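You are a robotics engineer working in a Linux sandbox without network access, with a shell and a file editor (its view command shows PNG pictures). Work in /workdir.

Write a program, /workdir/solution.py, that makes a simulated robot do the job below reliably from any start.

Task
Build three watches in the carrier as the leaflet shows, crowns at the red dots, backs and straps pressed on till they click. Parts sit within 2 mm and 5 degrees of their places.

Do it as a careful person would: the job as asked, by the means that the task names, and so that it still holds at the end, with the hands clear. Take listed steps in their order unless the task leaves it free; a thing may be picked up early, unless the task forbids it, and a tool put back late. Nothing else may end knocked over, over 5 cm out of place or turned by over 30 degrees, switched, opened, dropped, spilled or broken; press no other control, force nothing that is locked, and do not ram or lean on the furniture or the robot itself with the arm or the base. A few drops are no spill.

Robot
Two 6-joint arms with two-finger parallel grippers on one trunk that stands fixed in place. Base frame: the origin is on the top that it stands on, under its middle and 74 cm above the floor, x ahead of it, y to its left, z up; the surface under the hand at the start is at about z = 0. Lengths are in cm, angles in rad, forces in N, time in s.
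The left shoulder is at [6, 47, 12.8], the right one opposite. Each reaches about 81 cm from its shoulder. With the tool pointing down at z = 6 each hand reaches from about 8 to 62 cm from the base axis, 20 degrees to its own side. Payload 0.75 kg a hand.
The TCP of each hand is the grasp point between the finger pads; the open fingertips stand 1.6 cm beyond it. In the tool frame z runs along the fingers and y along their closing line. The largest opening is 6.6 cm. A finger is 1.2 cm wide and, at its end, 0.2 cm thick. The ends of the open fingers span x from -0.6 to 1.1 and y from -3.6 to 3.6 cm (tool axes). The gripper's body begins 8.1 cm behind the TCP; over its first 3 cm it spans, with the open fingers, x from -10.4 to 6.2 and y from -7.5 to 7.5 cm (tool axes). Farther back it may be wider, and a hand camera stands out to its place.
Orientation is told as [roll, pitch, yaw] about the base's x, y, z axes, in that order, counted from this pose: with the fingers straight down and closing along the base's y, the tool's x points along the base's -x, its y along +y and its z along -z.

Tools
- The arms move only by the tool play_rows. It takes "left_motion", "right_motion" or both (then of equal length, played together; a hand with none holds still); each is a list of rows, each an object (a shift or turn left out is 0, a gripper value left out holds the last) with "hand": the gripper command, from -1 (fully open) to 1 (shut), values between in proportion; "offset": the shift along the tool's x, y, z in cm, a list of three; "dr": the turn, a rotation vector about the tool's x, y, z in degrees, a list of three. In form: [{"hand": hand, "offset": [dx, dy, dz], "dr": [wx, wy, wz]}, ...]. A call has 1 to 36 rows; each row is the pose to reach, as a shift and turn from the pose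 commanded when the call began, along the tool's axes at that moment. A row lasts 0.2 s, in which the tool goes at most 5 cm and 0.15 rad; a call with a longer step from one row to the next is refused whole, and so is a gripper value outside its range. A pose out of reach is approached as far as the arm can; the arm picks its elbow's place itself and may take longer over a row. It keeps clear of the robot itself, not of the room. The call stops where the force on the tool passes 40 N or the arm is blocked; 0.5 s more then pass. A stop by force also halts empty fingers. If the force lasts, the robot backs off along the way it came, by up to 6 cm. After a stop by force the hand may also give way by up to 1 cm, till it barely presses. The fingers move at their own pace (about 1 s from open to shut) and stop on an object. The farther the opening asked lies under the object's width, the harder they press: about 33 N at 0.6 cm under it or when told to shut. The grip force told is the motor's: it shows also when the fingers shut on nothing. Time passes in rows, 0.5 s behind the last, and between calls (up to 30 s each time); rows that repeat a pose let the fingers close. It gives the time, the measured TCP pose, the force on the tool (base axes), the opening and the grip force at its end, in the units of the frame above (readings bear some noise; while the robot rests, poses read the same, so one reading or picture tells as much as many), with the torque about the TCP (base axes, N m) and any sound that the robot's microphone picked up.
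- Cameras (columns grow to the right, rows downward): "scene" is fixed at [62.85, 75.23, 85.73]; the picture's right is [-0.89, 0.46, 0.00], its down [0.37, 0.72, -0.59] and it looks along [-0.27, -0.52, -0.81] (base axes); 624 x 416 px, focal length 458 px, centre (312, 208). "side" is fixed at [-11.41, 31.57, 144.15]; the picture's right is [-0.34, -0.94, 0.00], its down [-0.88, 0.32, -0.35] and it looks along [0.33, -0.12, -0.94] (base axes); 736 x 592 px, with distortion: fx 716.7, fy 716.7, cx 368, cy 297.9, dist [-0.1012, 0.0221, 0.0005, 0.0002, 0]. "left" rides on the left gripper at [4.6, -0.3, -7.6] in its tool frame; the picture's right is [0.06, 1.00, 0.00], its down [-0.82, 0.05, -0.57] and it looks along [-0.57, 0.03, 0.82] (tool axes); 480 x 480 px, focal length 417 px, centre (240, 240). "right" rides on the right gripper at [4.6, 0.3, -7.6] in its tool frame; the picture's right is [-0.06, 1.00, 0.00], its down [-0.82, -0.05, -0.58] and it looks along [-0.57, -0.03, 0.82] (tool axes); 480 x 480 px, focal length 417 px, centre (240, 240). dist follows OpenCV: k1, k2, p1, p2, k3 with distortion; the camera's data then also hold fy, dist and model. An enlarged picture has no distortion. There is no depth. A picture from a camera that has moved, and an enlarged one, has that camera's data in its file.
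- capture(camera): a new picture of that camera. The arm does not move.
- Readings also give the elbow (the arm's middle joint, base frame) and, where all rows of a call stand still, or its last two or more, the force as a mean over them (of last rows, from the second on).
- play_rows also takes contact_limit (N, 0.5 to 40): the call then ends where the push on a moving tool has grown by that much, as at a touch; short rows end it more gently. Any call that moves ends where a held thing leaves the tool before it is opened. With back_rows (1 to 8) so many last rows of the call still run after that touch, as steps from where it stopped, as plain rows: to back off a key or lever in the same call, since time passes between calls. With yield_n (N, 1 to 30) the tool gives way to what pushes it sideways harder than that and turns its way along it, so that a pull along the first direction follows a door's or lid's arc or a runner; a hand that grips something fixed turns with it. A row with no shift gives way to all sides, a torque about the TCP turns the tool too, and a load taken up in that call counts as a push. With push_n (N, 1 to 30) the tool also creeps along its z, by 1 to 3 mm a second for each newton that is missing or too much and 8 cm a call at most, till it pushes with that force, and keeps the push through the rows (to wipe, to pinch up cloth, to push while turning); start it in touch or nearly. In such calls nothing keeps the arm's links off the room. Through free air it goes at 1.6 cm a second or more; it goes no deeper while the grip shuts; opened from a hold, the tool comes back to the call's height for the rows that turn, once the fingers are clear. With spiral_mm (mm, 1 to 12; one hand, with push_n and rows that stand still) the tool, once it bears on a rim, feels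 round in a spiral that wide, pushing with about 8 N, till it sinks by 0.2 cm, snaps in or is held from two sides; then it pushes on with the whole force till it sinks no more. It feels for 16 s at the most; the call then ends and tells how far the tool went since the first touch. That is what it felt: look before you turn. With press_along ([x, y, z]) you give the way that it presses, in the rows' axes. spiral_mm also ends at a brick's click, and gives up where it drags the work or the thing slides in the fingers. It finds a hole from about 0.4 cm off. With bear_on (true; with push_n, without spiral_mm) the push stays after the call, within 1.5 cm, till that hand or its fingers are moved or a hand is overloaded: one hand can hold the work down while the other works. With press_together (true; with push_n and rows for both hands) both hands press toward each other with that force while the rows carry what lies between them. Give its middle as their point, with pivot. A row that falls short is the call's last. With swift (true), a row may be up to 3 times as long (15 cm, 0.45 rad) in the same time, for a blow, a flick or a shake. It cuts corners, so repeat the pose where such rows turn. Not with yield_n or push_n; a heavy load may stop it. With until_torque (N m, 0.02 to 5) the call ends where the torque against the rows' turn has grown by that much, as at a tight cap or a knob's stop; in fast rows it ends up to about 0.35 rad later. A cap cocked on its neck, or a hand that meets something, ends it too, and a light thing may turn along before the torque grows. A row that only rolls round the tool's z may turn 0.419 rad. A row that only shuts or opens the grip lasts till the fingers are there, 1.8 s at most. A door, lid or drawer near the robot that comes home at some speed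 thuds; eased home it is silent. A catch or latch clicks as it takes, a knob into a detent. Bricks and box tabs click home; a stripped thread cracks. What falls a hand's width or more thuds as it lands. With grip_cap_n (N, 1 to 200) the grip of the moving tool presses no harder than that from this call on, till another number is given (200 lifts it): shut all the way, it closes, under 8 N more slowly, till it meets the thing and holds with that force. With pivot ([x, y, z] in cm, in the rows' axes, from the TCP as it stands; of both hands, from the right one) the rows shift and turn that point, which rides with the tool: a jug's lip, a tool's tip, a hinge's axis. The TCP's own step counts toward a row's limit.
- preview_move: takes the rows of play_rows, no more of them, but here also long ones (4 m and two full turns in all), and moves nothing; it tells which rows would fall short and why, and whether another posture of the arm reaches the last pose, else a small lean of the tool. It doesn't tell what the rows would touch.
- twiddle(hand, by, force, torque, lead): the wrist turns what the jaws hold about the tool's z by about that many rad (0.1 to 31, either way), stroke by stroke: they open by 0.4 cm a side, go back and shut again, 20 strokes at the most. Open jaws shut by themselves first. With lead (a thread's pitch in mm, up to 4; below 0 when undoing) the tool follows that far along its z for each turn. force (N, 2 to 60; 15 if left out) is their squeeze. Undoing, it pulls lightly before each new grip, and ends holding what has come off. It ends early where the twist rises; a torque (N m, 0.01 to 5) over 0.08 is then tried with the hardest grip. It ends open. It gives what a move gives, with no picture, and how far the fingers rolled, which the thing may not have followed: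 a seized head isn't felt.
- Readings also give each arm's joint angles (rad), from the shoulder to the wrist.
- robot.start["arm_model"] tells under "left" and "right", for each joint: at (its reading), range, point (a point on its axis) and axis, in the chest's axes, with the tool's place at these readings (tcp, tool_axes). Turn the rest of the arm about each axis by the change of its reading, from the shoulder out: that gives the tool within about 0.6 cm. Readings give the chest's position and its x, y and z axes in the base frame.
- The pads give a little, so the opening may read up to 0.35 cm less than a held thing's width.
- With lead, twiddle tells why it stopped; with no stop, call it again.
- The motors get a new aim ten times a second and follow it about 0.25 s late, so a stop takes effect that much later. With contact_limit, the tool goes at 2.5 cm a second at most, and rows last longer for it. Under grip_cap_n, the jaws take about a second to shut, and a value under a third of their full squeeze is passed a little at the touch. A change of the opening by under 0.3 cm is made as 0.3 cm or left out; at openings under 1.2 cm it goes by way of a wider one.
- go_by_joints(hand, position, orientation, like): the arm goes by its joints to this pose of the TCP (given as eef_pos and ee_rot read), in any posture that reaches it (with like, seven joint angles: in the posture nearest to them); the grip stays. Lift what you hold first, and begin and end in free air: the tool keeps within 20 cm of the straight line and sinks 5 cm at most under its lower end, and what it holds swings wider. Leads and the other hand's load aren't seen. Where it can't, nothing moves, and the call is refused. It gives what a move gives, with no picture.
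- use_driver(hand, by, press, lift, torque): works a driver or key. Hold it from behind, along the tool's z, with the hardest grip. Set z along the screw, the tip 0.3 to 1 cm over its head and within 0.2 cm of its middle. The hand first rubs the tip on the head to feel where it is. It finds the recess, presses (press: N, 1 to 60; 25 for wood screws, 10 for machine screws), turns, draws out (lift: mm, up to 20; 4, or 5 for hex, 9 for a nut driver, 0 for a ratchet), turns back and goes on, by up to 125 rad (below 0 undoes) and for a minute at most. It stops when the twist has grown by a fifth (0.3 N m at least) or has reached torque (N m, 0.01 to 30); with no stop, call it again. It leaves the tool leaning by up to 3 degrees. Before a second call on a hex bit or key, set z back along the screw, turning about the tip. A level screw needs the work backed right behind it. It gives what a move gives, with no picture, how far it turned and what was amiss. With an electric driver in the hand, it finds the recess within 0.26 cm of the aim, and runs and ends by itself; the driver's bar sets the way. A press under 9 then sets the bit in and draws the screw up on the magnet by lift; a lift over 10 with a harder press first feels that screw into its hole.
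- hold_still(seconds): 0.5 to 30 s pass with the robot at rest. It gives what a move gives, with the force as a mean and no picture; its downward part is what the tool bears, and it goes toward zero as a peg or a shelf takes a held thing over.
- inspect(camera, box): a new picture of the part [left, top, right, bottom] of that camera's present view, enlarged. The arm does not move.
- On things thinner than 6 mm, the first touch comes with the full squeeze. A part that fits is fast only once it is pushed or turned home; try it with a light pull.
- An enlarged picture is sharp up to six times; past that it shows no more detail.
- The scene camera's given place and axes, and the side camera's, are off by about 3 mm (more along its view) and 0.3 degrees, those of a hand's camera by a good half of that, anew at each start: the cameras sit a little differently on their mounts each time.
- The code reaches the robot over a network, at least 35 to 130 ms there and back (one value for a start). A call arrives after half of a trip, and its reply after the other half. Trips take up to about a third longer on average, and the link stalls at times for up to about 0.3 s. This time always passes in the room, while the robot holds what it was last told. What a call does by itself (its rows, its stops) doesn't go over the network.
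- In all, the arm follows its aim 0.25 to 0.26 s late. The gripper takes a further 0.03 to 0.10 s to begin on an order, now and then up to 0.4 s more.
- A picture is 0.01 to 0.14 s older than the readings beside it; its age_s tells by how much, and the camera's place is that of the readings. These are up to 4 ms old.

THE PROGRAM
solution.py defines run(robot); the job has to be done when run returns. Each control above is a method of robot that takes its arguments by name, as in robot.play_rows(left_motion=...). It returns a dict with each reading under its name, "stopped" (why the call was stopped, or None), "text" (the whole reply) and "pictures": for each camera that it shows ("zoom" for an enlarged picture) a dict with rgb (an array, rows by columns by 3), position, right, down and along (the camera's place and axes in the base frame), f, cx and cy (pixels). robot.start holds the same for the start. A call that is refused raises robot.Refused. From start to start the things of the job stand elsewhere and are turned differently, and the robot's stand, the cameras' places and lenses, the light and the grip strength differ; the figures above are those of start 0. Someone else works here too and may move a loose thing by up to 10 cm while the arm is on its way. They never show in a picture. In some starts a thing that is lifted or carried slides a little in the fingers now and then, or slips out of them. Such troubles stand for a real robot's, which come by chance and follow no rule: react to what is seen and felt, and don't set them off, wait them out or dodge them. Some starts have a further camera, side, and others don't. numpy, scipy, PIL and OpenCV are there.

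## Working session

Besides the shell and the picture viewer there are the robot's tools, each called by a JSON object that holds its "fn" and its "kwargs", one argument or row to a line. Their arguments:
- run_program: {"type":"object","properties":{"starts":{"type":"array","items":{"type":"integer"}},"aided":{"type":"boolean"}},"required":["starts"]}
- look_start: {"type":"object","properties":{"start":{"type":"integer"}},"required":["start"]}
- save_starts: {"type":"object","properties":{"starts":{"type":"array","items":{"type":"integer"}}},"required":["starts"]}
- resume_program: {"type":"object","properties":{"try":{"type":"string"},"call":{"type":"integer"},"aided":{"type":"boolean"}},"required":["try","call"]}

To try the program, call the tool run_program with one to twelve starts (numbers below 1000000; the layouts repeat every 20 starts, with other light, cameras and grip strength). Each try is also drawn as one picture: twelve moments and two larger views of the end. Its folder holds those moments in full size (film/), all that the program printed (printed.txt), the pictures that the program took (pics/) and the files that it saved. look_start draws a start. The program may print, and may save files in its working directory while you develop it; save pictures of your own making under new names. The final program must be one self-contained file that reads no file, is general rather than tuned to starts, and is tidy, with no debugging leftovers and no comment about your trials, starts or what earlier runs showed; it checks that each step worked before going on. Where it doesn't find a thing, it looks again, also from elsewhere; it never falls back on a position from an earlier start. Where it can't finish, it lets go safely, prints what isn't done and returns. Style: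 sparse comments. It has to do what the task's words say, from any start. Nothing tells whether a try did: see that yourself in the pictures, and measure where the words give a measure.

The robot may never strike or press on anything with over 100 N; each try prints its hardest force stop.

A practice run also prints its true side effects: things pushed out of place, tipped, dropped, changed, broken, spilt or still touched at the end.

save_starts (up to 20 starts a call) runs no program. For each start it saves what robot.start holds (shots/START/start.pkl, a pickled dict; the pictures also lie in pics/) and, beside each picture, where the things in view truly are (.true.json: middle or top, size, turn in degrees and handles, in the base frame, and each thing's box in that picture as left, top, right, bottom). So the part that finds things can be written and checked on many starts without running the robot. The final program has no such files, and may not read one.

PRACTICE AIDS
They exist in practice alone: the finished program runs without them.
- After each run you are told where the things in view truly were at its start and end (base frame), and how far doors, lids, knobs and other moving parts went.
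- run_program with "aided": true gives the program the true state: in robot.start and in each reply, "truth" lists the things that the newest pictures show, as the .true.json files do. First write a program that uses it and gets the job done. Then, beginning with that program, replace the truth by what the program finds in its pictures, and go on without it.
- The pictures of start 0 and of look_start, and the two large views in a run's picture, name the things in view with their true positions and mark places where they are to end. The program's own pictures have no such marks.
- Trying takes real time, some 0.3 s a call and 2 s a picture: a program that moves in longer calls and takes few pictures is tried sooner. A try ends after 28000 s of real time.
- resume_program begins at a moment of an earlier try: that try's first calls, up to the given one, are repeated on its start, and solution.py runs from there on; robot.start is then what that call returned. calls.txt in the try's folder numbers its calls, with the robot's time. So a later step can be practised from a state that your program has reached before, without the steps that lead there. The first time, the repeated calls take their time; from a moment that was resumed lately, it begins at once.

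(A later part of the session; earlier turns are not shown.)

```bash
cd /workdir && sed -n 1,480p src/g_job.py
```

```text
# ---------------------------------------------------------------- the job

class Hold:
    """A way to grip a part: the fingertips' place and turn on it, and its width there.
    With a final hold the part can be seated or, if it lies upside down, turned over."""

    def __init__(self, point, yaw, width, cost=0.0, final=True, lean=0):
        self.hand, self.width, self.cost, self.final = leaning(upright(*point, np.radians(yaw)), lean), width, cost, final
        self.leans = (0, 6) if lean else (0, 6, -6, 12, -12, 18, -18)
        self.place = point, yaw % 180


def across(places, z, width, cost, final=False):
    return [Hold((0, y, z), yaw, width, cost + 0.1 * (yaw < 0), final) for y in places for yaw in (90, -90)]


def along(z, width, cost, final=False):
    return [Hold((0, 0, z), yaw, width, cost + 0.1 * (yaw == 0), final) for yaw in (180, 0)]


def strap_holds(*places):
    return [Hold((0, y, 0.25), yaw, 2.2, 0.7 * k + 2 * (yaw < 0), k < 2) for k, y in enumerate(places) for yaw in (90, -90)]


def under_holds(first, second, z, width, *places):
    return ([Hold((0, y, z + 0.17), yaw, width, lean=-28) for y, yaw in ((first, 90), (second, -90))]
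            + across({first, second, *places}, z, width, 0.0))


class Kind:
    """How a kind of part is handled. entry and release are heights over the seat; play is the leeway sideways."""

    def __init__(self, side, ground, z, base, seat, room, squeeze, entry, release, play, top, holds, under):
        self.side, self.ground, self.z = side, ground, z
        self.base, self.seat = base, pose(seat)
        self.room, self.squeeze, self.top, self.holds = room, squeeze, top, (holds, under)
        self.entry, self.release, self.play = entry, release, play


KINDS = {
    'case': Kind('left', 'mat', 0.0, None, (0, 0, 0.035), 1.0, 10, 0.36, (-0.1, 0.15), 0.15, (0, 0, 0.3),
                 [Hold((0, 0, 0.58), yaw, 4.6, yaw / 1800) for yaw in (0, 180)]
                 + across((-0.95, 0.95), 0.58, 3.9, 1.5, True) + across((-2.8, 2.8), 0.45, 2.98, 3.0),
                 under_holds(1.3, -1.3, 0.25, 3.9) + across((-2.8, 2.8), 0.45, 2.98, 1.5)),
    'board': Kind('left', 'tray', 1.3, 'case', (0, 0, 0.325), 0.32, 8, 0.75, (0.45, 0.78), 0.15, (0, -0.2, 0.12),
                  across((-0.35,), 0.12, 2.6, 0.0, True) + across((0.35, -1.05), 0.12, 2.6, 1.5, True) + along(0.12, 3.65, 2.0),
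                  under_holds(0, 0, 0.1, 3.18, -0.8, 0.7) + along(0.1, 3.86, 0.5)),
    'cell': Kind('left', 'tray', 1.3, 'board', (0, -0.35, 0.12), 0.9, 6, 0.3, (-0.1, 0.1), 0.07, (0, 0, 0.35),
                 across((0,), 0.18, 2.1, 0.0, True) + along(0.18, 2.5, 1.0) + across((-0.8, 0.8), 0.18, 2.1, 2.0),
                 under_holds(0.6, -0.6, 0.13, 2.1) + along(0.13, 2.5, 0.5)),
    'back': Kind('right', 'tray', 1.3, 'case', (0, 0, 0.78), 0.9, 8, 0.3, (0.0, 0.3), 0.12, (0, 0, 0.6),
                 along(0.12, 4.5, 0.0, True) + across((0,), 0.12, 3.8, 0.2, True) + across((-1.1, 1.1), 0.12, 3.8, 2.0),
                 under_holds(0, 0, 0.08, 3.8, -1.1, 1.1) + along(0.08, 4.5, 0.5)),
    'buckle': Kind('right', 'tray', 1.0, 'case', (0, -2.35, 0.325), 1.0, 10, 0.63, (0.0, 0.4), 0.15, (0, -0.35, 0.6),
                   strap_holds(-3.1, -4.3, -1.8, -5.6, -0.5), under_holds(-5.6, -2.5, 0.2, 2.2, -4, -0.5)),
    'holed': Kind('right', 'tray', 1.0, 'case', (0, 2.35, 0.325), 1.0, 10, 0.63, (0.0, 0.4), 0.15, (0, 0.35, 0.6),
                  strap_holds(1.8, 5.0, 3.4, 7.0, 0.5, 9.5), under_holds(3, 8.9, 0.1, 2.2, 6, 0.5)),
}
STRAPS = ('buckle', 'holed')
PRESSED = ('back', *STRAPS)
ENLARGED = {'cell': ((0, 0, 0.4), 3.2)}
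SPARE = {'case': (-8.6, 8.6), 'board': (-9.6, -6.5, 8.6), 'cell': (-10, -6.5, 8.6), 'back': (-9.4, -6.5, 8.6),
         'buckle': (-3.3, 14.5), 'holed': (-12.0, 2.8)}
VIEWS = {'left': [(38, 20, 0), (36, 44, 0), (17, 14, -90), (17, 33, -150), (53, 42, 0), (30, 58, 40), (26, 28, 0),
                  (29, 3, 0), (14, 0, -90), (46, 30, 0), (20, 64, 90)],
         'right': [(27, -24, 0), (28, -44, 0), (22, -33, 30), (36, -34, 0), (36, -50, 0), (24, -14, 0), (34, -16, 0),
                   (20, -48, 60), (20, -24, 60), (28, -60, -30), (29, -3, 0)]}
BODY = np.array([[x, k * y, -z] for k in (-1, 0, 1) for x, y, z in (
    (-10.6, 3, 10), (-10.6, 3, 16), (-6.5, 5, 10), (-2.5, 7.5, 10), (2.5, 7.5, 10), (6.5, 2.5, 10))])
LYING = [0.2, 0.2, 0.005, 0.002, 0.002, 0.05]
ALOFT = 5.5
PRESSES, ATTEMPTS, ROUNDS = 3, 16, 3


def fingertips(openings):
    """Points that the ends of the fingers take up at these openings, with a small margin."""
    return np.array([[x * (1 + 0.6 * up), k * (opening / 2 + thick * (0.22 + 0.4 * up)), 0.02 - up] for opening in openings
                     for k in (-1, 1) for x in (-0.6, -0.2, 0.2, 0.6) for thick in (0, 1) for up in (0, 0.25, 0.6, 1.2)])


class Part:
    def __init__(self, name, lane, tint):
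        self.name, self.kind, self.lane = name, KINDS[name], lane
        self.tint = tint if tints_of(name)[0] else None
        self.label = '%s of the %s watch' % (name + ' strap' * (name in STRAPS), tint)
        self.at = self.base = self.watch = self.inside = None
        self.trail, self.tried = [], []
        self.done = self.clicked = self.taken = self.missed = False
        self.touches, self.proud, self.losses = 0, np.inf, 0
        self.lay(False)

    def lay(self, under):
        """Note whether it lies upside down."""
        self.under, self.form = under, self.name + ' under' * under
        self.shape, self.middle = shape_of(self.form, self.tint), bounds(self.form).mean(0)
        self.holds = self.kind.holds[under]

    @property
    def seat(self):
        return (pose((self.lane, 0, 0)) if self.base is None else self.base.at) @ self.kind.seat

    def on_plate(self, x=0.0, y=0.0):
        droop = {'buckle': 0.018, 'holed': -0.018}.get(self.form, 0)
        return pose((x, y, PLATE - 3 * abs(droop)), turn([droop, 0, 0]))

    def lose(self, *places):
        filled = self.name == 'case' and self.watch[1].done
        self.at, self.trail = self.seat if filled else None, [np.array(xy[:2]) for xy in places]
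        self.done, self.losses = False, self.losses + 1

    def fault(self):
        """How far it is from its seat: sideways, in height, in tilt and in yaw."""
        off = inv(self.seat) @ self.at
        return norm(off[:2, 3]), off[2, 3], np.pi if self.under else tilt_of(off), abs(yaw_of(off))

    def seated(self):
        """Whether it lies in its seat, or on it if it has yet to be pressed."""
        side, height, tilt, yaw = self.fault()
        if self.name in PRESSED:
            return side < 0.22 and height < (0.24 if self.name == 'back' else 0.4) and tilt < 0.12 and yaw < 0.07
        return side < 0.17 and height < 0.13 and tilt < 0.06 and yaw < 0.07

    def lies_level(self):
        """Whether its height is known, because it lies on the plate or on the floor of its seat."""
        return (self.seated() and self.name not in PRESSED) or (tilt_of(self.at) < 0.09 and self.at[2, 3] < PLATE + 0.3)

    def home(self):
        if self.name in PRESSED:
            return self.clicked
        if self.name == 'cell':
            # A cell fits tightly and may stand too little proud to show, so the fingertips feel its height.
            return self.caught() and self.proud < 0.05 * self.touches
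        return self.seated()

    def fix(self):
        """From now on it goes along with its case."""
        if self.clicked:
            self.at = self.seat
        self.done, self.touches, self.inside = True, 0, inv(self.watch[0].at) @ self.at

    def caught(self):
        """Whether it hangs on the rim of its seat."""
        side, height, tilt, yaw = self.fault()
        return side < (0.3 if self.base else 0.6) and height < self.kind.entry + 0.1 and tilt < 0.3 and yaw < 0.15


class Job:
    def __init__(self, robot):
        self.sounds = Counter()
        self.arms = {side: Arm(robot, side, self.sounds) for side in ('left', 'right')}
        self.Refused = robot.Refused
        self.parts, self.shots, self.gone, self.losses, self.vain = [], [], [], [], []
        self.carrier = self.shape = None
        self.fresh = {side: list(views) for side, views in VIEWS.items()}

    def other(self, arm):
        return self.arms['right' if arm.side == 'left' else 'left']

    # ------------------------------------------------------------ moving about

    def hazard(self, arm, hand):
        """How far the gripper's body would come into the room of the leaflet, the pole or the arm's own foot."""
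        x, y, z = apply(hand, BODY).T
        depth = [6 - np.hypot(x, y), 11 - norm(np.c_[x, y] - arm.chain.shoulder[:2], axis=1)]
        if self.carrier is not None:
            depth.append(np.minimum(x - self.carrier[0, 3] - 21.5 - 0.55 * z, 36 - np.abs(y)) / 3)
        return 2 * max(0, np.max(depth))

    def strain(self, arm, hand, rise=3.0):
        """How awkward a hand pose is for an arm."""
        q = arm.joints_for(hand) if arm.span(hand) < 67 else None
        if q is None or (rise and arm.joints_for(lifted(hand, rise)) is None):
            return np.inf
        return (5 * max(0, 1.25 - q[2]) ** 2 + 12 * max(0, 0.9 - q[2]) + 4 * max(0, abs(q[5]) - 2.7)
                + self.hazard(arm, hand))

    def park(self, arm):
        if not arm.parked:
            self.go(arm, upright(26, 42 * arm.sign, 20), alone=False)
            arm.parked = True

    def clearance(self, arm, goal):
        """The least height over a place at which what the hand holds passes over the trays and the watches."""
        corners = np.vstack([apply(hand @ arm.grasp, arm.held.shape.corners()) - hand[:3, 3] for hand in (arm.hand, goal)])
        margin = 0.8 + 0.06 * norm(corners, axis=1).max() + max(0.2, -corners[:, 2].min())
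        carrier = arm.carrier(goal)
        tall = carrier[2, 3] + (1.5 if any(p.name == 'back' and p.at is not None for p in self.parts) else 1.1)

        def floor(xy):
            outside = np.abs(apply(inv(carrier), corners + [*xy, 0])[:, :2]) - [10.5, 12]
            return margin + np.interp(norm(np.maximum(outside, 0), axis=1).min(), [2, 5], [tall, 1.9])

        return floor

    def go(self, arm, goal, opening=None, height=ALOFT, alone=True):
        if alone:
            self.park(self.other(arm))
        floor = self.clearance(arm, goal) if arm.held else lambda xy: height
        if self.carrier is not None and (norm(apart(arm.hand, goal)[:3]) > 12 or norm(apart(arm.hand, goal)[3:]) > 0.6):
            # Beside the leaflet the hand comes and goes without turning.
            for T in (arm.hand, goal):
                if T[0, 3] > self.carrier[0, 3] + 18:
                    xy = self.carrier[0, 3] + 11, T[1, 3] + 3 * arm.sign
                    via = pose((*xy, max(T[2, 3], floor(xy))), T[:3, :3])
                    if arm.joints_for(via) is not None:
                        arm.travel(via, floor, opening)
        arm.travel(goal, floor, opening)

    def view(self, arm, x, y, heading, height, sides=(0,)):
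        """The best hand pose from which, shifted to these sides, to look at a place, or None."""
        options = []
        for swing in np.radians([0, 30, -30, 60, -60, 90, -90, 135, -135, 180]):
            for lean in (0, 12, -12):
                hand = leaning(upright(0, 0, height, heading + swing), lean)
                eye, ray = (hand @ inv(arm.mount))[:3, 3], hand[:3, :3] @ [-0.45, 0, 1]
                hand[:2, 3] = (x, y) - (eye + ray * (1.2 - eye[2]) / ray[2])[:2]
                strain = max(self.strain(arm, hand @ pose((0, side, 0)), 0) for side in sides)
                options.append((strain + 0.8 * abs(swing) + lean / 30, hand))
            if min(cost for cost, _ in options) < 0.8 * abs(swing) + 0.3:
                break
        cost, hand = min(options, key=lambda option: option[0])
        return hand if cost < 8 else None

    def shoot(self, arm, x, y, heading, height=23.0):
        hand = self.view(arm, x, y, heading, height)
        if hand is None:
            return None
        self.go(arm, hand, OPEN)
        pic = arm.look()
        pic.found, pic.arm = {}, arm
        self.shots.append(pic)
        return pic

    # ------------------------------------------------------------ the carrier

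    def find_carrier(self):
        plain = shape_of('carrier', ('other',) * 3)
        labels = [[], [], []]
        for arm in (self.arms['right'], self.arms['left']):
            places = [(30, 3 * arm.sign), (30, 14 * arm.sign), (22, 5 * arm.sign), (38, 5 * arm.sign), (30, -6 * arm.sign)]
            if self.carrier is not None:
                places.insert(0, apply(self.carrier, (-4 * arm.sign, 0, 0))[:2])
            for x, y in places:
                pic = self.shoot(arm, x, y, 0.0, 19.0)
                nests = detect(pic, 'nest', 'plate', 1.4, -np.pi / 2) if pic else []
                fits = [fit(pic, plain, inv(pic.eye) @ T @ pose((-lane, 0, 0)), [1, 1, 1, 0.06, 0.06, 0.06], pic.blocked,
                            reach=16) for _, T, _ in nests[:2] for lane in LANES]
                best = best_of(fits)
                if best.share > 0.7:
                    self.carrier = arm.learn(pic, best.M)
                    arm.note_carrier(self.carrier)
                    for seen, lane in zip(labels, LANES):
                        like = Likeness(pic, [(shape_of('nest', 'pink'), best.M @ pose((lane, 0, 0)))] + pic.blocked)
                        if like.shown > 0.5 and 'pink' in like.colours:
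                            seen.append((like.rosy['pink'], like.colours['pink'].sum() / like.colours['gold'].sum()))
                    if arm.side == 'right' or all(labels):
                        break
        if not (all(labels) and all(arm.carriers for arm in self.arms.values())):
            raise Trouble('the carrier was not found')
        rosy, light = np.array([np.max(seen, 0) for seen in labels]).T
        pink = rosy.argmax()
        black = min((k for k in range(3) if k != pink), key=lambda k: light[k])
        self.prepare(tuple('pink' if k == pink else 'black' if k == black else 'white' for k in range(3)))

    def prepare(self, tints):
        self.tints, self.shape = tints, shape_of('carrier', tints)
        watches = [[Part(name, lane, tint) for name in KINDS] for lane, tint in zip(LANES, tints)]
        for watch in watches:
            for part in watch:
                part.watch, part.base = watch, next((p for p in watch if p.name == part.kind.base), None)
        # Pink goes first, since in a glare it may pass for white.
        self.parts = list(chain(*zip(*sorted(watches, key=lambda watch: watch[0].tint != 'pink'))))

    def scene(self, arm, pic, M, but=None):
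        """All that a picture shows, with the carrier at M."""
        things = [(p.shape, M @ p.at) for p in self.parts if p.at is not None and p is not but]
        if arm.held not in (None, but):
            things.append((arm.held.shape, arm.mount @ arm.grasp))
        return things + [(self.shape, M)] * (but is not self) + pic.blocked

    def carrier_in(self, arm, pic):
        """Fit the carrier in a picture that was taken after a long move."""
        M, fits = inv(pic.eye) @ arm.carrier(), []
        for slide in (30, 60):
            fits.append(fit(pic, self.shape, M, [1, 1, 1, 0.06, 0.06, 0.06], self.scene(arm, pic, M, self), 'mat', slide, 16))
            if fits[-1].share > 0.6:
                break
        return best_of(fits)

    def sight(self, arm, rough=False, needed=True):
        """Look at the carrier and at what the hand holds; gives the picture, with the carrier's pose in it."""
        pic = arm.look()
        pic.M = inv(pic.eye) @ arm.carrier()
        M = self.carrier_in(arm, pic).M if rough else pic.M
        if arm.held:
            self.check_grasp(arm, pic, self.scene(arm, pic, M, arm.held))
        f = fit(pic, self.shape, M, [1, 1, 1, 0.03, 0.03, 0.03], self.scene(arm, pic, M, self), slide=8, reach=5.5)
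        if f.share > 0.4 and f.count * f.share > 25:
            arm.note_carrier(arm.learn(pic, f.M))
            pic.M = f.M
        elif needed:
            raise Trouble('the carrier is not where it was')
        return pic

    def locate(self, arm, pic, part, M, doubt, others, ground, slide):
        """Fit a part that is expected at M in the picture, or within slide px of that."""
        reach = 5.5 if slide < 12 else 11
        if part.name in ENLARGED:
            middle, size = ENLARGED[part.name]
            at = apply(M, middle)
            zoom = arm.enlarge(pic, at, size + 2 * slide * at[2] / pic.f)
            pic, slide, reach = zoom, slide * zoom.f / pic.f, 1.5 * reach
        f = fit(pic, part.shape, M, doubt, others, ground, slide, reach)
        if part.name == 'holed' and 0.45 < f.share < 0.92:
            # One hole may have been taken for the next.
            rival = best_of(fit(pic, part.shape, f.M @ pose((0, y, 0)), doubt, others, ground, 0, 5.5) for y in (-0.7, 0.7))
            f = rival if rival.share > f.share + 0.06 and rival.count > f.count else f
        return f

    def check_grasp(self, arm, pic, others):
        """Fit the held part, which can only slide and turn between the pads."""
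        part = arm.held

        def attempt(pitch, loose, slide):
            grasp = pose(R=turn([0, pitch, 0])) @ arm.grasp
            R, p = inv(grasp)[:3, :3], inv(grasp)[:3, 3]
            spread = np.block([[R, np.cross(p, R.T).T], [np.zeros((3, 3)), R]])
            spread *= [0.1 * loose, 0.03, 0.1 * loose, 0.008 * loose, 0.02 * loose, 0.008]
            return self.locate(arm, pic, part, arm.mount @ grasp, spread @ spread.T, others, 'plate', slide)

        if arm.opening < arm.width - 0.4:
            raise Trouble('the %s has slipped from the fingers' % part.label)
        best = attempt(0, 1, 0)
        if best.share < 0.75:
            rival = best_of(attempt(pitch, 5, 30) for pitch in (0, 0.12, -0.12, 0.3, -0.3, 0.55, -0.55))
            if rival.count * rival.share > 1.3 * best.count * best.share:
                best = rival
        if best.share < 0.4:
            raise Trouble('the %s is not in the fingers as it was' % part.label)
        arm.grasp = inv(arm.mount) @ best.M

    def measure(self, arm, pic, part, doubt, slide=8, least=0.5):
        """Fit a part that lies on the carrier; says whether it showed."""
        if part.form == 'case':
            part.shape = shape_of('watch' if part.watch[3].clicked else 'case', part.tint)
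        f = self.locate(arm, pic, part, pic.M @ part.at, doubt, self.scene(arm, pic, pic.M, part), 'plate', slide)
        if f.share < least or f.count < 26:
            return False
        part.at = inv(pic.M) @ f.M
        for p in part.watch[1:] if part.name == 'case' else ():
            p.at = part.at @ p.inside if p.done else p.at
        return True

    def level_off(self, arm, pic, part):
        """Measure a part better where its height is known."""
        if part.lies_level():
            rest = pose((0, 0, part.seat[2, 3])) if part.seated() else part.on_plate()
            eye = inv(pic.M)[:3, 3]
            ray = part.at[:3, 3] - eye
            part.at = flat(*(eye + ray * (rest[2, 3] - eye[2]) / ray[2])[:2], 0, yaw_of(part.at)) @ rest
            self.measure(arm, pic, part, LYING)

    def shift_watch(self, arm, pic, case):
        """A case has some play in its nest, and may be pushed up onto the rim."""
        if (not self.measure(arm, pic, case, [0.1, 0.1, 0.003, 0.001, 0.001, 0.02])
                and self.measure(arm, pic, case, [0.4, 0.4, 0.15, 0.05, 0.05, 0.1], 25, 0.7)):
            self.level_off(arm, pic, case)
        if case.done and (case.fault()[0] > 0.2 or case.fault()[1] > 0.13):
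            case.done, case.touches = False, 0

    # ------------------------------------------------------------ finding a part

    def unknown(self, pic, part, T):
        """Whether a pose is no picture on the leaflet, no part already known and none that was taken away since."""
        age = self.shots.index(pic) if pic in self.shots else len(self.shots)
        printed = part.name != 'case' and T[0, 3] > self.carrier[0, 3] + 21 and abs(T[1, 3]) < 40
        gone = any(name == part.name and when > age and norm(T[:2, 3] - xy) < 3 for name, xy, when in self.gone)
        known = any(p.name == part.name and p.at is not None and norm(apart(self.on_carrier(pic.arm, p.at), T)[:2]) < 1.2
                    for p in self.parts)
        return not (printed or gone or known)

    def sightings(self, pic, part):
        """Where a picture shows such a part as it was laid out."""
        if part.name not in pic.found:
            heading = None if part.name == 'case' else yaw_of(self.carrier)
            pic.found[part.name] = sorted(detect(pic, part.name, part.kind.ground, part.kind.z, heading), key=lambda s: -s[2])
        return [flat(*T[:3, 3], yaw_of(T)) for tint, T, _ in pic.found[part.name]
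                if tint == part.tint and self.unknown(pic, part, T)]

    def laid_out(self, part):
        """Where such a part was seen before, or is seen in new pictures."""
        side = part.kind.side
        for pic in self.shots[::-1]:
            if pic.arm.side == side:
                yield from self.sightings(pic, part)
        while self.fresh[side]:
            x, y, heading = self.fresh[side].pop(0)
            pic = self.shoot(self.arms[side], x, y, np.radians(heading))
            if pic:
                yield from self.sightings(pic, part)

    def confirm(self, part, guess):
        """The pose of a part that was laid out, seen from close by, or None."""
        plan = self.plan(part, lambda arm: guess)
        self.gone.append((part.name, guess[:2, 3], len(self.shots)))
        pic = plan and self.shoot(plan[0], *apply(guess, part.middle)[:2], heading_of(guess @ plan[2]),
                                  15.0 if part.name == 'holed' else 13.0)
        seen = [T for T in (self.sightings(pic, part) if pic else ()) if part.tint or norm(apart(T, guess)[:2]) < 4]
        return min(seen, key=lambda T: norm(apart(T, guess)[:2]), default=None)

    def register(self, pic):
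        """If the newest picture shows the carrier, all that lies on it is known there."""
        f, pic.known = self.carrier_in(pic.arm, pic), []
        if f.share > 0.6 and f.count > 100:
            pic.arm.note_carrier(pic.arm.learn(pic, f.M))
            pic.known = self.scene(pic.arm, pic, f.M)

    def stray(self, pic, part, T):
        """Whether a pose may be that of a dropped part, and not of one that still waits in its place."""
        waiting = [W for old in self.shots if part.taken and part.name in old.found for W in self.sightings(old, part)]
        return self.unknown(pic, part, T) and all(norm(apart(W, T)[:2]) > 1.5 for W in waiting)

    def dropped(self, pic, part, xy, reach):
        """Where the newest picture may show the part, lying anyhow within reach of xy, and whether upside down."""
        self.register(pic)
        found = [(merit - 0.25 * under, under, T) for under in (False, True)[:2 - (part.name in STRAPS)]
                 for merit, T in strays(pic, part.name + ' under' * under, part.tint, xy, reach)]
        return [(under, T) for merit, under, T in sorted(found, key=lambda s: -s[0]) if merit > 0.85 and self.stray(pic, part, T)]

    def search(self, part, places):
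        """Look round places where a part was lost, from three sides."""
        for k, heading in enumerate(np.radians([0, 70, -70]) + 0.5 * np.sin(2.4 * (part.losses - 1))):
            for xy in places:
                arm = min(self.arms.values(), key=lambda arm: norm(xy - arm.chain.shoulder[:2]))
                pic = self.shoot(arm, *xy, heading, 18.0 - 2 * k)
                if pic:
                    yield from self.dropped(pic, part, xy, 11)[:2]
                    seat = self.on_carrier(arm, part.seat)
                    if part.taken and norm(apply(seat, part.middle)[:2] - xy) < 8:
                        yield False, seat

    def sweep(self, part):
        """Look everywhere."""
        views = [(arm, x, y, np.radians(h)) for arm in self.arms.values() for x, y, h in VIEWS[arm.side]]
        for arm, x, y, heading in sorted(views, key=lambda view: view[0].side != part.kind.side):
            pic = self.shoot(arm, x, y, heading + 0.25, 20.0)
            if pic:
                yield from self.dropped(pic, part, (x, y), 13)[:1]

    def examine(self, arm, part, guess, heading):
        """Settle how a dropped part lies, from two pictures taken close by; gives its pose and the last picture."""
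        middle = apply(guess, part.middle)[:2]
        hand = self.view(arm, *middle, heading, 8.0, (-2.5, 2.5))
        if hand is None:
            return None, None
        pics = []
        for side in (-2.5, 2.5):
            self.go(arm, hand @ pose((0, side, 0)), OPEN)
            pics.append(arm.look())
        first, pic = pics
        pic.arm, shift = arm, inv(first.told) @ pic.told
        self.register(pic)
        first.eye, first.known = pic.eye @ inv(shift), [(shape, shift @ M) for shape, M in pic.known]
        options = [(1.15, part.under, None)]
        for under in (False, True)[:2 - (part.name in STRAPS)]:
            form = part.name + ' under' * under
            starts = [T for p in pics for _, T in strays(p, form, part.tint, middle, 3)[:2]]
            for start in starts + [guess, flat(*guess[:3, 3], yaw_of(guess))] * (under == part.under):
                merit, T = fit_pair(pics, form, part.tint, start)
                if merit and self.stray(pic, part, T):
                    options.append((merit + 0.15 * sum(telltale(p, form, part.tint, T) for p in pics), under, T))
        _, under, T = max(options, key=lambda option: option[0])
        part.lay(under)
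        return T, pic

    def check_side(self, arm, part, T):
        """Settle which side of a strap is up: on its underside, the block at its end stands proud of the band."""
        end = np.sign(part.middle[1])
```

```bash
cd /workdir && sed -n 481,980p src/g_job.py
```

```text
        out = (T[:3, 3] - arm.chain.shoulder)[:2]
        heading = yaw_of(T) + np.pi * (T[:2, 0] @ out < 0)
        pic = self.shoot(arm, *apply(T, (0, 1.5 * end, 0))[:2], heading, 6.0)
        if pic is None:
            return T
        M = fit(pic, part.shape, inv(pic.eye) @ T, [1, 1, 0.5, 0.02, 0.02, 0.04], pic.blocked, 'plate', 30, 11).M
        zoom = arm.enlarge(pic, apply(M, (0, 0.9 * end, 0.4)), 4.0)
        rise = pose((0, 0, 0.285 if part.name == 'holed' else 0.11))
        upper, under = (fit(zoom, shape_of(form, part.tint), start, [0.1, 0.1, 0.1, 0.01, 0.03, 0.02], pic.blocked, 'plate', 12, 11)
                        for form, start in ((part.name, M), (part.name + ' under', M @ rise)))
        part.lay(bool(under.share > upper.share + 0.03))
        return T @ rise if part.under else T

    def retrieve(self, part, guesses):
        """The pose of a dropped part at the first of the guesses that proves right, and the picture that shows it."""
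        for under, guess in guesses:
            part.lay(under)
            middle = apply(guess, part.middle)[:2]
            if sum(norm(middle - xy) < 1.2 for xy in self.vain) < 2:
                plan = self.plan(part, lambda arm: guess)
                T, pic = self.examine(plan[0], part, guess, heading_of(guess @ plan[2])) if plan else (None, None)
                if T is not None:
                    return T, pic
                self.vain.append(middle)
        return None, None

    def find(self, part):
        """The pose of a part, checked from close by; None if it lies on the carrier, where its place is noted."""
        self.vain = []
        T, pic = self.retrieve(part, self.search(part, part.trail))
        if T is None and part.taken:
            self.losses.append((part.name, part.tint, part.trail[0]))
        for guess in self.laid_out(part) if T is None and not part.taken else ():
            part.lay(False)
            part.trail, T = [], self.confirm(part, guess)
            if T is None:
                part.lose(apply(guess, part.middle))
                T, pic = self.retrieve(part, self.search(part, part.trail))
            if T is not None:
                break
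        if T is None:
            places = [xy for *sort, xy in self.losses if sort == [part.name, part.tint]]
            T, pic = self.retrieve(part, chain(self.search(part, places), self.sweep(part)))
        if T is None:
            part.missed = True
            raise Trouble('the %s was not found' % part.label)
        self.gone.append((part.name, T[:2, 3], len(self.shots)))
        if part.form == 'back' and abs(wrap(yaw_of(T) - yaw_of(self.carrier))) > np.pi / 2:
            T = T @ flat(yaw=np.pi)
        if pic is None:
            return T
        arm, carrier = pic.arm, pic.arm.carrier()
        part.trail = [apply(T, part.middle)[:2]]
        if part.name in STRAPS:
            T = self.check_side(arm, part, T)
        x, y, _ = apply(inv(carrier) @ T, part.middle)
        if not pic.known or abs(x) > 12.5 or abs(y - 1.2) > 13.6:
            return T
        part.at = inv(carrier) @ T
        if part.fault()[0] < 0.4 and not part.under:
            grip = self.plan(part, lambda arm: self.on_carrier(arm, part.at))
            arm, grip = (grip[0], grip[2]) if grip else (arm, part.holds[0].hand)
            self.go(arm, lifted(self.on_carrier(arm, part.at) @ grip, 2.0), OPEN)
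            self.inspect(arm, part, rough=True)
        return None

    # ------------------------------------------------------------ planning

    def on_carrier(self, arm, at):
        return arm.carrier(self.carrier @ at) @ at

    def spare_places(self, part):
        taken = [apply(p.at, p.middle) for p in self.parts if p.at is not None and not p.done and p is not part]
        spots = [part.on_plate(x, y) for x in (-4, 4) for y in SPARE[part.name]]
        return [T for T in spots if all(norm(apply(T, part.middle) - at) > 7 for at in taken)] or spots

    def room(self, part, hold, at):
        """How much wider than a part at that place the fingers can come down beside it; 0 if something is in their way."""
        things = [(self.shape, np.eye(4))] + [(p.shape, p.at) for p in self.parts if p.at is not None and p is not part]
        most = min(0.9 if part.under else part.kind.room, (1.0, 0.5, 0.32)[len(part.tried) % 3])
        bottom = apply(at, part.shape.corners())[:, 2].min()
        for room in (most, 0.5, 0.32):
            points = apply(lifted(at @ hold.hand, 0.06), fingertips((hold.width + 0.1, hold.width + room + 0.1)))
            points[:, 2] = np.maximum(points[:, 2], bottom + 0.15)
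            if room <= most and not any(shape.holds(apply(inv(T), points)).any() for shape, T in things):
                return room
        return 0

    def best_grip(self, arm, holds, poses):
        best = np.inf, None, None
        for hold, price in holds:
            for lean in hold.leans:
                grip, cost = leaning(hold.hand, lean), price + (lean / 19) ** 2
                for T in poses:
                    if cost < best[0]:
                        cost += self.strain(arm, T @ grip)
                if cost < best[0]:
                    best = cost, hold, grip
        return best

    def brink(self, arm):
        """The cost and the hand pose, over the carrier's far edge, with which an arm can turn a part over."""
        hands = [leaning(upright(x, FAR_EDGE + 1, PLATE + 2, np.pi / 2), 40) for x in (-4, 4)]
        return min(((self.strain(arm, self.on_carrier(arm, hand)), hand) for hand in hands), key=lambda pair: pair[0])

    def last_move(self, arm, part, holds, T):
        """The cost, hold and grip with which an arm takes a part from T to its seat, or turns it over."""
        poses = [T] if part.under else [T, self.on_carrier(arm, part.seat)]
        cost, hold, grip = self.best_grip(arm, [pair for pair in holds if pair[0].final], poses)
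        return cost + (self.brink(arm)[0] if part.under else 0), hold, grip

    def plan(self, part, where, aside=False):
        """The arm, hold and grip for a part that lies at where(arm), and the spare place, if it needs to go there first."""
        arm = self.arms[part.kind.side]
        T = where(arm)
        at = inv(arm.carrier(T)) @ T if part.at is None else part.at
        holds = [(hold, hold.cost + 2.5 * part.tried.count(hold.place) + 8 * (self.room(part, hold, at) == 0)
                  + 8 * abs((T @ hold.hand)[2, 1])) for hold in part.holds]
        holds.sort(key=lambda pair: pair[1])
        options = [(np.inf,) * 5]
        # A part that lies aslant is gripped roughly, so it is first laid flat.
        if tilt_of(T) < 0.15 and not aside:
            options += [(*self.last_move(arm, part, holds, where(arm)), arm, None) for arm in self.arms.values()]
        if min(option[0] for option in options) > 1.2:
            usual = [(hold, hold.cost) for hold in part.holds]
            holds = [pair for pair in holds if not (part.under and pair[0].final)]
            for spot in self.spare_places(part):
                more = min(self.last_move(arm, part, usual, self.on_carrier(arm, spot))[0] for arm in self.arms.values())
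                more += 4 if part.at is not None and part.lies_level() else 1.2
                for arm in self.arms.values() if more < min(option[0] for option in options) else ():
                    cost, hold, grip = self.best_grip(arm, holds, [where(arm), self.on_carrier(arm, spot)])
                    options.append((cost + more, hold, grip, arm, spot))
        cost, hold, grip, arm, spot = min(options, key=lambda option: option[0])
        return (arm, hold, grip, spot) if cost < 40 else None

    # ------------------------------------------------------------ handling

    def servo(self, arm, observe, goal, across, low, high, tries=4, learn=True, spare=0.0):
        """Move until a look shows the hand at goal(): within across sideways (at the last try spare more), and between
        low and high over it."""
        sink = 0
        for left in range(tries)[::-1]:
            arm.settle(lifted(goal(), -sink), across * 0.7, min(-low, high) * 0.7, 3 if learn else 1, learn)
            observe()
            point = arm.grasp if arm.held else np.eye(4)
            miss = apart(goal() @ point, arm.hand @ point)
            if (norm(miss[:2]) < across + spare * (left == 0) and low < miss[2] < high and abs(miss[5]) < 0.025
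                    and norm(miss[3:5]) < 0.05):
                return True
            if not learn and miss[2] > high:
                sink = min(0.25, sink + 0.7 * miss[2])
        return False

    def pick(self, arm, part, hold, grip, T):
        """Take a part that lies about at T."""
        kind, where = part.kind, [T]
        room = self.room(part, hold, inv(arm.carrier(T)) @ T if part.at is None else part.at) or 0.32
        strayed = bool(part.trail) if part.at is None else not part.lies_level()

        def fail(how):
            part.lose(apply(where[0], part.middle))
            raise Trouble(how % part.label)

        def observe(rough=False):
            if part.at is not None:
                pic = self.sight(arm, rough, False)
                doubt = [0.2, 0.2, 0.03, 0.01, 0.01, 0.05] if strayed else LYING
                if not self.measure(arm, pic, part, doubt, 15 if rough else 8):
                    fail('the %s is not where it was put')
                where[0] = arm.carrier() @ part.at
                return
            pic = arm.look()
            tilt = 0.04 if rough else 0.015
            f = max((self.locate(arm, pic, part, inv(pic.eye) @ where[0], [1, 1, 1, tilt, tilt, 0.1], pic.blocked, ground,
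                                 35 if rough else 10) for ground in (('mat', 'tray') if strayed else (kind.ground,))),
                    key=lambda f: f.share)
            if f.share < 0.5:
                fail('the %s is not where it was seen')
            where[0] = pic.eye @ f.M if strayed else arm.learn(pic, f.M)

        def goal(height):
            return where[0] @ lifted(grip, height)

        part.trail = [apply(T, part.middle)[:2]]
        clear = bounds(part.form)[1, 2] - grip[2, 3] + 0.35 + 0.5 * abs(hold.hand[2, 0])
        sink = min(0.4, 0.12 * (1 + len(part.tried))) if strayed else 0.08 * (part.form == 'board')
        part.tried.append(hold.place)
        self.go(arm, goal(3.0), min(OPEN, hold.width + 2.5))
        observe(True)
        arm.fingers(hold.width + room)
        close = min(0.15, room / 4)
        if not self.servo(arm, observe, lambda: goal(clear), close, -0.25, 0.4, spare=0.05):
            raise Trouble('the hand did not come to rest over the %s' % part.label)
        self.servo(arm, observe, lambda: goal(-sink), close + 0.12, -0.15, 0.1 + 0.08 * (sink > 0), 3, False)
        grasp = inv(arm.hand) @ where[0]
        if inv(grasp)[2, 3] - grip[2, 3] > 0.25:
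            fail('the fingers did not get down round the %s')
        arm.fingers(0, grip_cap_n=kind.squeeze)
        if abs(arm.opening - hold.width + 0.05) > 0.25:
            arm.fingers(max(hold.width, arm.opening) + room)
            fail('the fingers missed the %s')
        square = np.zeros(6)
        square[1] = -(grasp @ grip)[1, 3]
        square[[3, 5]] = -turn_of(grasp @ grip)[[0, 2]]
        arm.held, arm.grasp, arm.width = part, step_pose(square) @ grasp, arm.opening
        part.at, part.tried, part.touches, part.proud, part.clicked, part.taken = None, [], 0, np.inf, False, True
        arm.step(lifted(arm.hand, 1.5), False)

    def turn_over(self, arm):
        """Draw the hanging end of the held part over the carrier's far edge, which swings it right side up."""
        part, hand = arm.held, self.brink(arm)[1]

        def goal(carrier, y, z):
            corners = apply(hand @ arm.grasp, part.shape.corners())
            return carrier @ pose((0, FAR_EDGE + y - corners[:, 1].min(), PLATE + z - corners[:, 2].min())) @ hand

        known = arm.levels, arm.carriers
        self.go(arm, goal(arm.carrier(self.carrier @ hand), -9, 3.0))
        self.sight(arm, True)
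        carrier, (arm.levels, arm.carriers) = arm.carrier(), known
        self.go(arm, goal(carrier, 1.2, 1.0))
        arm.settle(goal(carrier, 1.2, -0.7), 0.3, 0.1)
        x, _, z = (inv(carrier) @ arm.hand)[:3, 3]
        length = z - PLATE + 1
        for y, z in ((0.6 * length, z), (length + 1.2, PLATE + 1.0)):
            arm.step(carrier @ pose((x, FAR_EDGE - y, z), hand[:3, :3]), False)
        arm.fingers(arm.opening + 1)
        arm.held = None
        part.lay(False)
        part.lose(apply(carrier, (x, FAR_EDGE - 1.2 - np.ptp(bounds(part.form)[:, 1]) / 2, 0)))
        arm.step(arm.hand @ pose((0, 0, -2.5)), False)

    def put(self, arm, spot):
        """Set the held part into its seat, or onto a spare place of the carrier."""
        part, kind = arm.held, arm.held.kind
        first, width = arm.grasp, arm.opening

        def goal(height):
            # A strap comes down well off the case, which would tip if the strap touched its rim.
            out = np.sign(part.middle[1]) * np.interp(height, [0.2, 0.8], [0.08, 0.22]) * (part.name in STRAPS)
            at = part.seat @ pose((0, out, 0)) if spot is None else spot
            return lifted(self.on_carrier(arm, at), height) @ inv(arm.grasp)

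        def observe(rough=False):
            self.sight(arm, rough, rough or spot is None)
            slid = step_of(arm.grasp @ inv(first))
            if spot is None and (abs(slid[0]) > 0.6 or abs(slid[4]) > 0.2):
                raise Trouble('the %s has slid in the fingers' % part.label)

        self.go(arm, goal(2.0))
        observe(True)
        for attempt in range(4):
            if spot is None:
                entry, (low, high), across, play = kind.entry, kind.release, 0.08, kind.play
                if part.name == 'cell':
                    # The fingertips come to rest on the board's frame.
                    low, high = np.add(kind.release, max(0.1, 0.33 - inv(arm.grasp)[2, 3]))
            else:
                entry, (low, high), across, play = 0.8, (-0.2, 0.3), 0.25, 0.35
            aim = (low + high) / 2
            self.servo(arm, observe, lambda: goal(entry + 0.25), across, -0.2, 0.25)
            high += 0.05 * attempt - aim
            if self.servo(arm, observe, lambda: goal(aim), play, low - aim, high, 3, False, 0.04 * attempt) or self.sounds['snap']:
                break
        else:
            raise Trouble('the %s did not go down into its place' % part.label)
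        at = inv(arm.carrier()) @ arm.hand @ arm.grasp
        inside = spot is None and part.name in ('board', 'cell')
        arm.fingers(width + (0.32 if inside else 0.8))
        if inside and part.name == 'board':
            # The open fingers would lift the case; they close again over the board, which has dropped into it.
            arm.fingers(width - 0.4)
            if arm.opening > width - 0.15:
                arm.fingers(0)
                raise Trouble('the %s did not drop into the case' % part.label)
        elif inside and arm.squeeze > 3:
            arm.fingers(arm.opening + 0.3)
        at[2, 3] = (part.seat if spot is None else spot)[2, 3] + 0.12 * (spot is None and part.name in PRESSED)
        part.at, arm.held = at, None
        arm.step(lifted(arm.hand, 1.5), False)
        self.inspect(arm, part, 4.0 if part.name == 'holed' else 1.0)

    def inspect(self, arm, part, back=1.0, rough=False):
        """Look at a part that was let go, from that far back; if it does not show, from elsewhere."""
        here, at = arm.hand, part.at
        for shift, rise in ((-back, 2.0), (1.5 if back > 0 else -2.5, 4.5)):
            hand = flat(*here[:2, 3], here[2, 3] + rise, heading_of(here)) @ pose((shift, 0, 0))
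            hand[:3, :3] = here[:3, :3]
            self.go(arm, hand if arm.joints_for(hand) is not None else here, OPEN, 0)
            pic = self.sight(arm, rough)
            if part.base:
                self.shift_watch(arm, pic, part.watch[0])
            if ((not rough and self.measure(arm, pic, part, [0.2, 0.2, 0.2, 0.05, 0.05, 0.05]))
                    or self.measure(arm, pic, part, [0.5, 0.5, 0.4, 0.2, 0.2, 0.2], 40)):
                break
        else:
            part.lose(apply(self.on_carrier(arm, at), part.middle))
            raise Trouble('the %s is not where it was let go' % part.label)
        self.level_off(arm, pic, part)

    def handiest(self, hands):
        """The arm and the pose, out of hand poses on the carrier with their costs, that are the least trouble."""
        options = [(cost + self.strain(arm, self.on_carrier(arm, hand)) + arm.parked
                    + 0.2 * abs(wrap(heading_of(self.carrier @ hand) - heading_of(arm.hand))), arm, hand)
                   for arm in self.arms.values() for hand, cost in hands]
        return min(options, key=lambda option: option[0])[1:]

    def look_along(self, part):
        """Look at a strap and its watch from the side, where a gap between them shows."""
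        arm, hand = self.handiest([(upright(part.lane, 5 * np.sign(part.middle[1]), 7, yaw), 0) for yaw in (0, np.pi)])
        self.go(arm, self.on_carrier(arm, hand), OPEN)
        pic = self.sight(arm, True)
        self.shift_watch(arm, pic, part.watch[0])
        at = part.at = part.seat
        if self.measure(arm, pic, part, [0.3, 0.3, 0.08, 0.03, 0.02, 0.05], 15):
            if not part.seated():
                part.done = part.clicked = False
        elif not (part.clicked or self.sounds['snap']):
            part.lose(apply(self.on_carrier(arm, at), part.middle))

    def touch(self, part, spot, opening, point, forces, sway=0.0):
        """Bring the fingertips down to spot on the carrier and press at a point of it; gives the arm."""
        turns = (0, np.pi) if opening else np.pi / 2 * np.array([1, -1, 2, 0])
        arm, hand = self.handiest([(spot @ leaning(upright(0, 0, 0, yaw), lean) @ pose((-0.45 * np.sign(lean), 0, 0)),
                                    (lean / 9) ** 2) for yaw in turns for lean in (0, 6, -6, 12, -12)])

        def goal(height):
            return lifted(self.on_carrier(arm, hand), height)

        self.go(arm, goal(2.5), opening, 4.5)
        self.sight(arm, True)
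        if not self.servo(arm, lambda: self.sight(arm), lambda: goal(0.6), 0.1, -0.2, 0.25, spare=0.1):
            raise Trouble('the hand did not come to rest over the %s' % part.label)
        part.touches += 1
        arm.step(goal(0.1), False)
        arm.press(apply(inv(hand) @ spot, point), forces, sway)
        self.free(arm)
        if part.name == 'cell':
            self.sight(arm)
            part.proud = (inv(arm.carrier() @ part.seat) @ arm.hand @ inv(hand) @ spot)[2, 3] - part.kind.top[2]
        arm.step(goal(1.5), False)
        part.at = flat(*part.at[:2, 3], part.seat[2, 3], yaw_of(part.at))
        return arm

    def nudge(self, part):
        """Rub a part, with all that lies in it, down off the rim of its seat."""
        forces = (4, 9 + 4 * part.touches) if part.name == 'cell' else (4,)
        top = part if part.base else [p for p in part.watch[:4] if p is part or p.at is not None and p.caught()][-1]
        spot = flat(*apply(top.at, top.kind.top), yaw_of(top.seat))
        self.inspect(self.touch(part, spot, 0, (0, 0, 0), forces, 3.0), part)

    def press(self, part):
        """Press a back home with the shut fingers, or a strap with one finger while the other holds the watch down."""
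        forces = (4, 8, 12, 16, 20, 23, 26, 29, 32, 35)
        if part.name == 'back':
            self.inspect(self.touch(part, part.seat @ pose(part.kind.top), 0, (0, 0, 0), forces), part)
        else:
            end, roll = np.sign(part.middle[1]), 0.064 + 0.015 * min(part.touches, 2)
            spot = part.seat @ pose((0, -1.97 * end, 0.6 + 2.3 * roll), turn([-roll * end, 0, 0]))
            self.touch(part, spot, 4.4, (0, 1.8 * end, 0), forces)
            self.look_along(part)

    def refasten(self, part):
        """Find what has popped off the watch of a part: by eye, or else by pressing until something clicks."""
        suspects = sorted((p for p in part.watch if p.clicked), key=lambda p: (p.name == 'back', p is part))
        checks = [(self.look_along, p) for p in suspects if p.name in STRAPS] + [(self.press, p) for p in suspects]
        for check, p in checks:
            self.sounds['snap'] = 0
            check(p)
            if self.sounds['snap'] or not p.clicked:
                return
        for p in suspects[:1]:
            p.done = p.clicked = False

    def free(self, arm):
        """Get the hand back into free air after a stop."""
        if arm.sent is None:
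            for _ in range(4):
                if arm.hand[2, 3] > 4.5:
                    break
                arm.send([np.r_[arm.hand[2, :3] * k, 0, 0, 0] for k in (0.7, 1.4, 2.1, 2.1)])
            arm.anchor()

    def recover(self, blind=False):
        """Lift the hands clear after a fault, and lay down what one still holds."""
        for arm in self.arms.values():
            part, place = arm.held, arm.hand[:2, 3]
            if part:
                for _ in range(4):
                    before = arm.opening
                    arm.fingers(0)
                    if arm.opening > before - 0.03:
                        break
                if arm.opening < 0.1:
                    arm.held, start = None, part.trail[0]
                    part.lose(place + unit(start - place) * min(4, norm(start - place)), (start + place) / 2, start)
            self.free(arm)
            if arm.hand[2, 3] < 4:
                arm.step(lifted(arm.hand, 1.5), False)
            if arm.held:
                spot = min(self.spare_places(part), key=lambda T: self.strain(arm, self.on_carrier(arm, T) @ inv(arm.grasp))
                           + 0.01 * norm(self.on_carrier(arm, T)[:2, 3] - place))
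                if not blind and abs(arm.opening - arm.width) < 0.3:
                    return self.put(arm, spot)
                goal = self.on_carrier(arm, spot) @ inv(arm.grasp)
                goal = goal if self.strain(arm, goal) < 8 else upright(*place, 3.2, heading_of(arm.hand))
                self.go(arm, lifted(goal, 1.5))
                arm.settle(lifted(goal, 0.5), 0.5, 0.25)
                arm.fingers(arm.opening + 1)
                arm.held = None
                part.lose(arm.hand[:, 3])
                arm.step(lifted(arm.hand, 1.5), False)

    def move(self, part, T):
        """Take a part, from T or else from its place on the carrier, to its seat or a step toward it."""
        def where(arm):
            return self.on_carrier(arm, part.at) if T is None else T

        # What will not click is laid aside, to be looked at anew with what is under it.
        aside = part.name in PRESSED and part.touches >= PRESSES
        plan = self.plan(part, where, aside)
        if plan is None:
            part.lose(apply(where(self.arms['left']), part.middle))
            raise Trouble('the %s is out of reach' % part.label)
        arm, hold, grip, spot = plan
        self.pick(arm, part, hold, grip, where(arm))
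        if part.under and spot is None:
            return self.turn_over(arm)
        self.put(arm, spot)
        if aside:
            part.lose(apply(where(arm), part.middle))
            if part.name == 'back':
                part.watch[2].done, part.watch[2].proud = False, np.inf

    def advance(self, part):
        """Take the next step toward getting a part home."""
        T = self.find(part) if part.at is None and not part.clicked else None
        if T is None and part.home():
            part.fix()
        elif T is None and part.seated() and part.name in PRESSED and part.touches < PRESSES:
            if part.touches == 1:
                self.nudge(part.watch[0])
            self.press(part)
        elif T is None and part.caught() and part.name not in STRAPS and part.touches < PRESSES:
            self.nudge(part)
        else:
            self.move(part, T)

    def attempt(self, step, *args):
        """Take a step, and after any trouble get the hands free; says whether the step worked."""
        actions = [lambda: step(*args), self.recover] + [lambda: self.recover(True)] * 2
        for action in actions:
            try:
                action()
                return action is actions[0]
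            except (Trouble, self.Refused, ValueError) as trouble:
                print(trouble)
        return False

    def install(self, last):
        """Work on a part, and first on any part before it that has come undone."""
        parts = last.watch[:last.watch.index(last) + 1]
        for _ in range(ATTEMPTS):
            part = next((p for p in parts if not p.done), None)
            if part is None or part.missed:
                return
            self.sounds.clear()
            self.attempt(self.advance, part)
            part.clicked |= part.name in PRESSED and self.sounds['snap'] > 0
            for _ in range(3):
                if self.sounds['pop'] and self.attempt(self.refasten, part):
                    self.sounds['pop'] -= 1

    def build(self):
        for _ in range(ROUNDS):
            if not (self.parts or self.attempt(self.find_carrier)):
                continue
            for part in self.parts:
                part.missed = False
                if not part.done and all(p.done for p in part.watch[:part.watch.index(part)]):
                    self.install(part)
            for part in self.parts[::-1]:
                if part.name in STRAPS and part.done:
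                    self.attempt(self.look_along, part)
            if all(p.done for p in self.parts):
                return

    def finish(self):
        self.attempt(self.recover)
        for arm in 2 * list(self.arms.values()):
            self.attempt(self.park, arm)
        undone = [p.label for p in self.parts if not p.done] if self.parts else ['everything']
        print('not done: ' + ', '.join(undone) if undone else 'the three watches are built')
```

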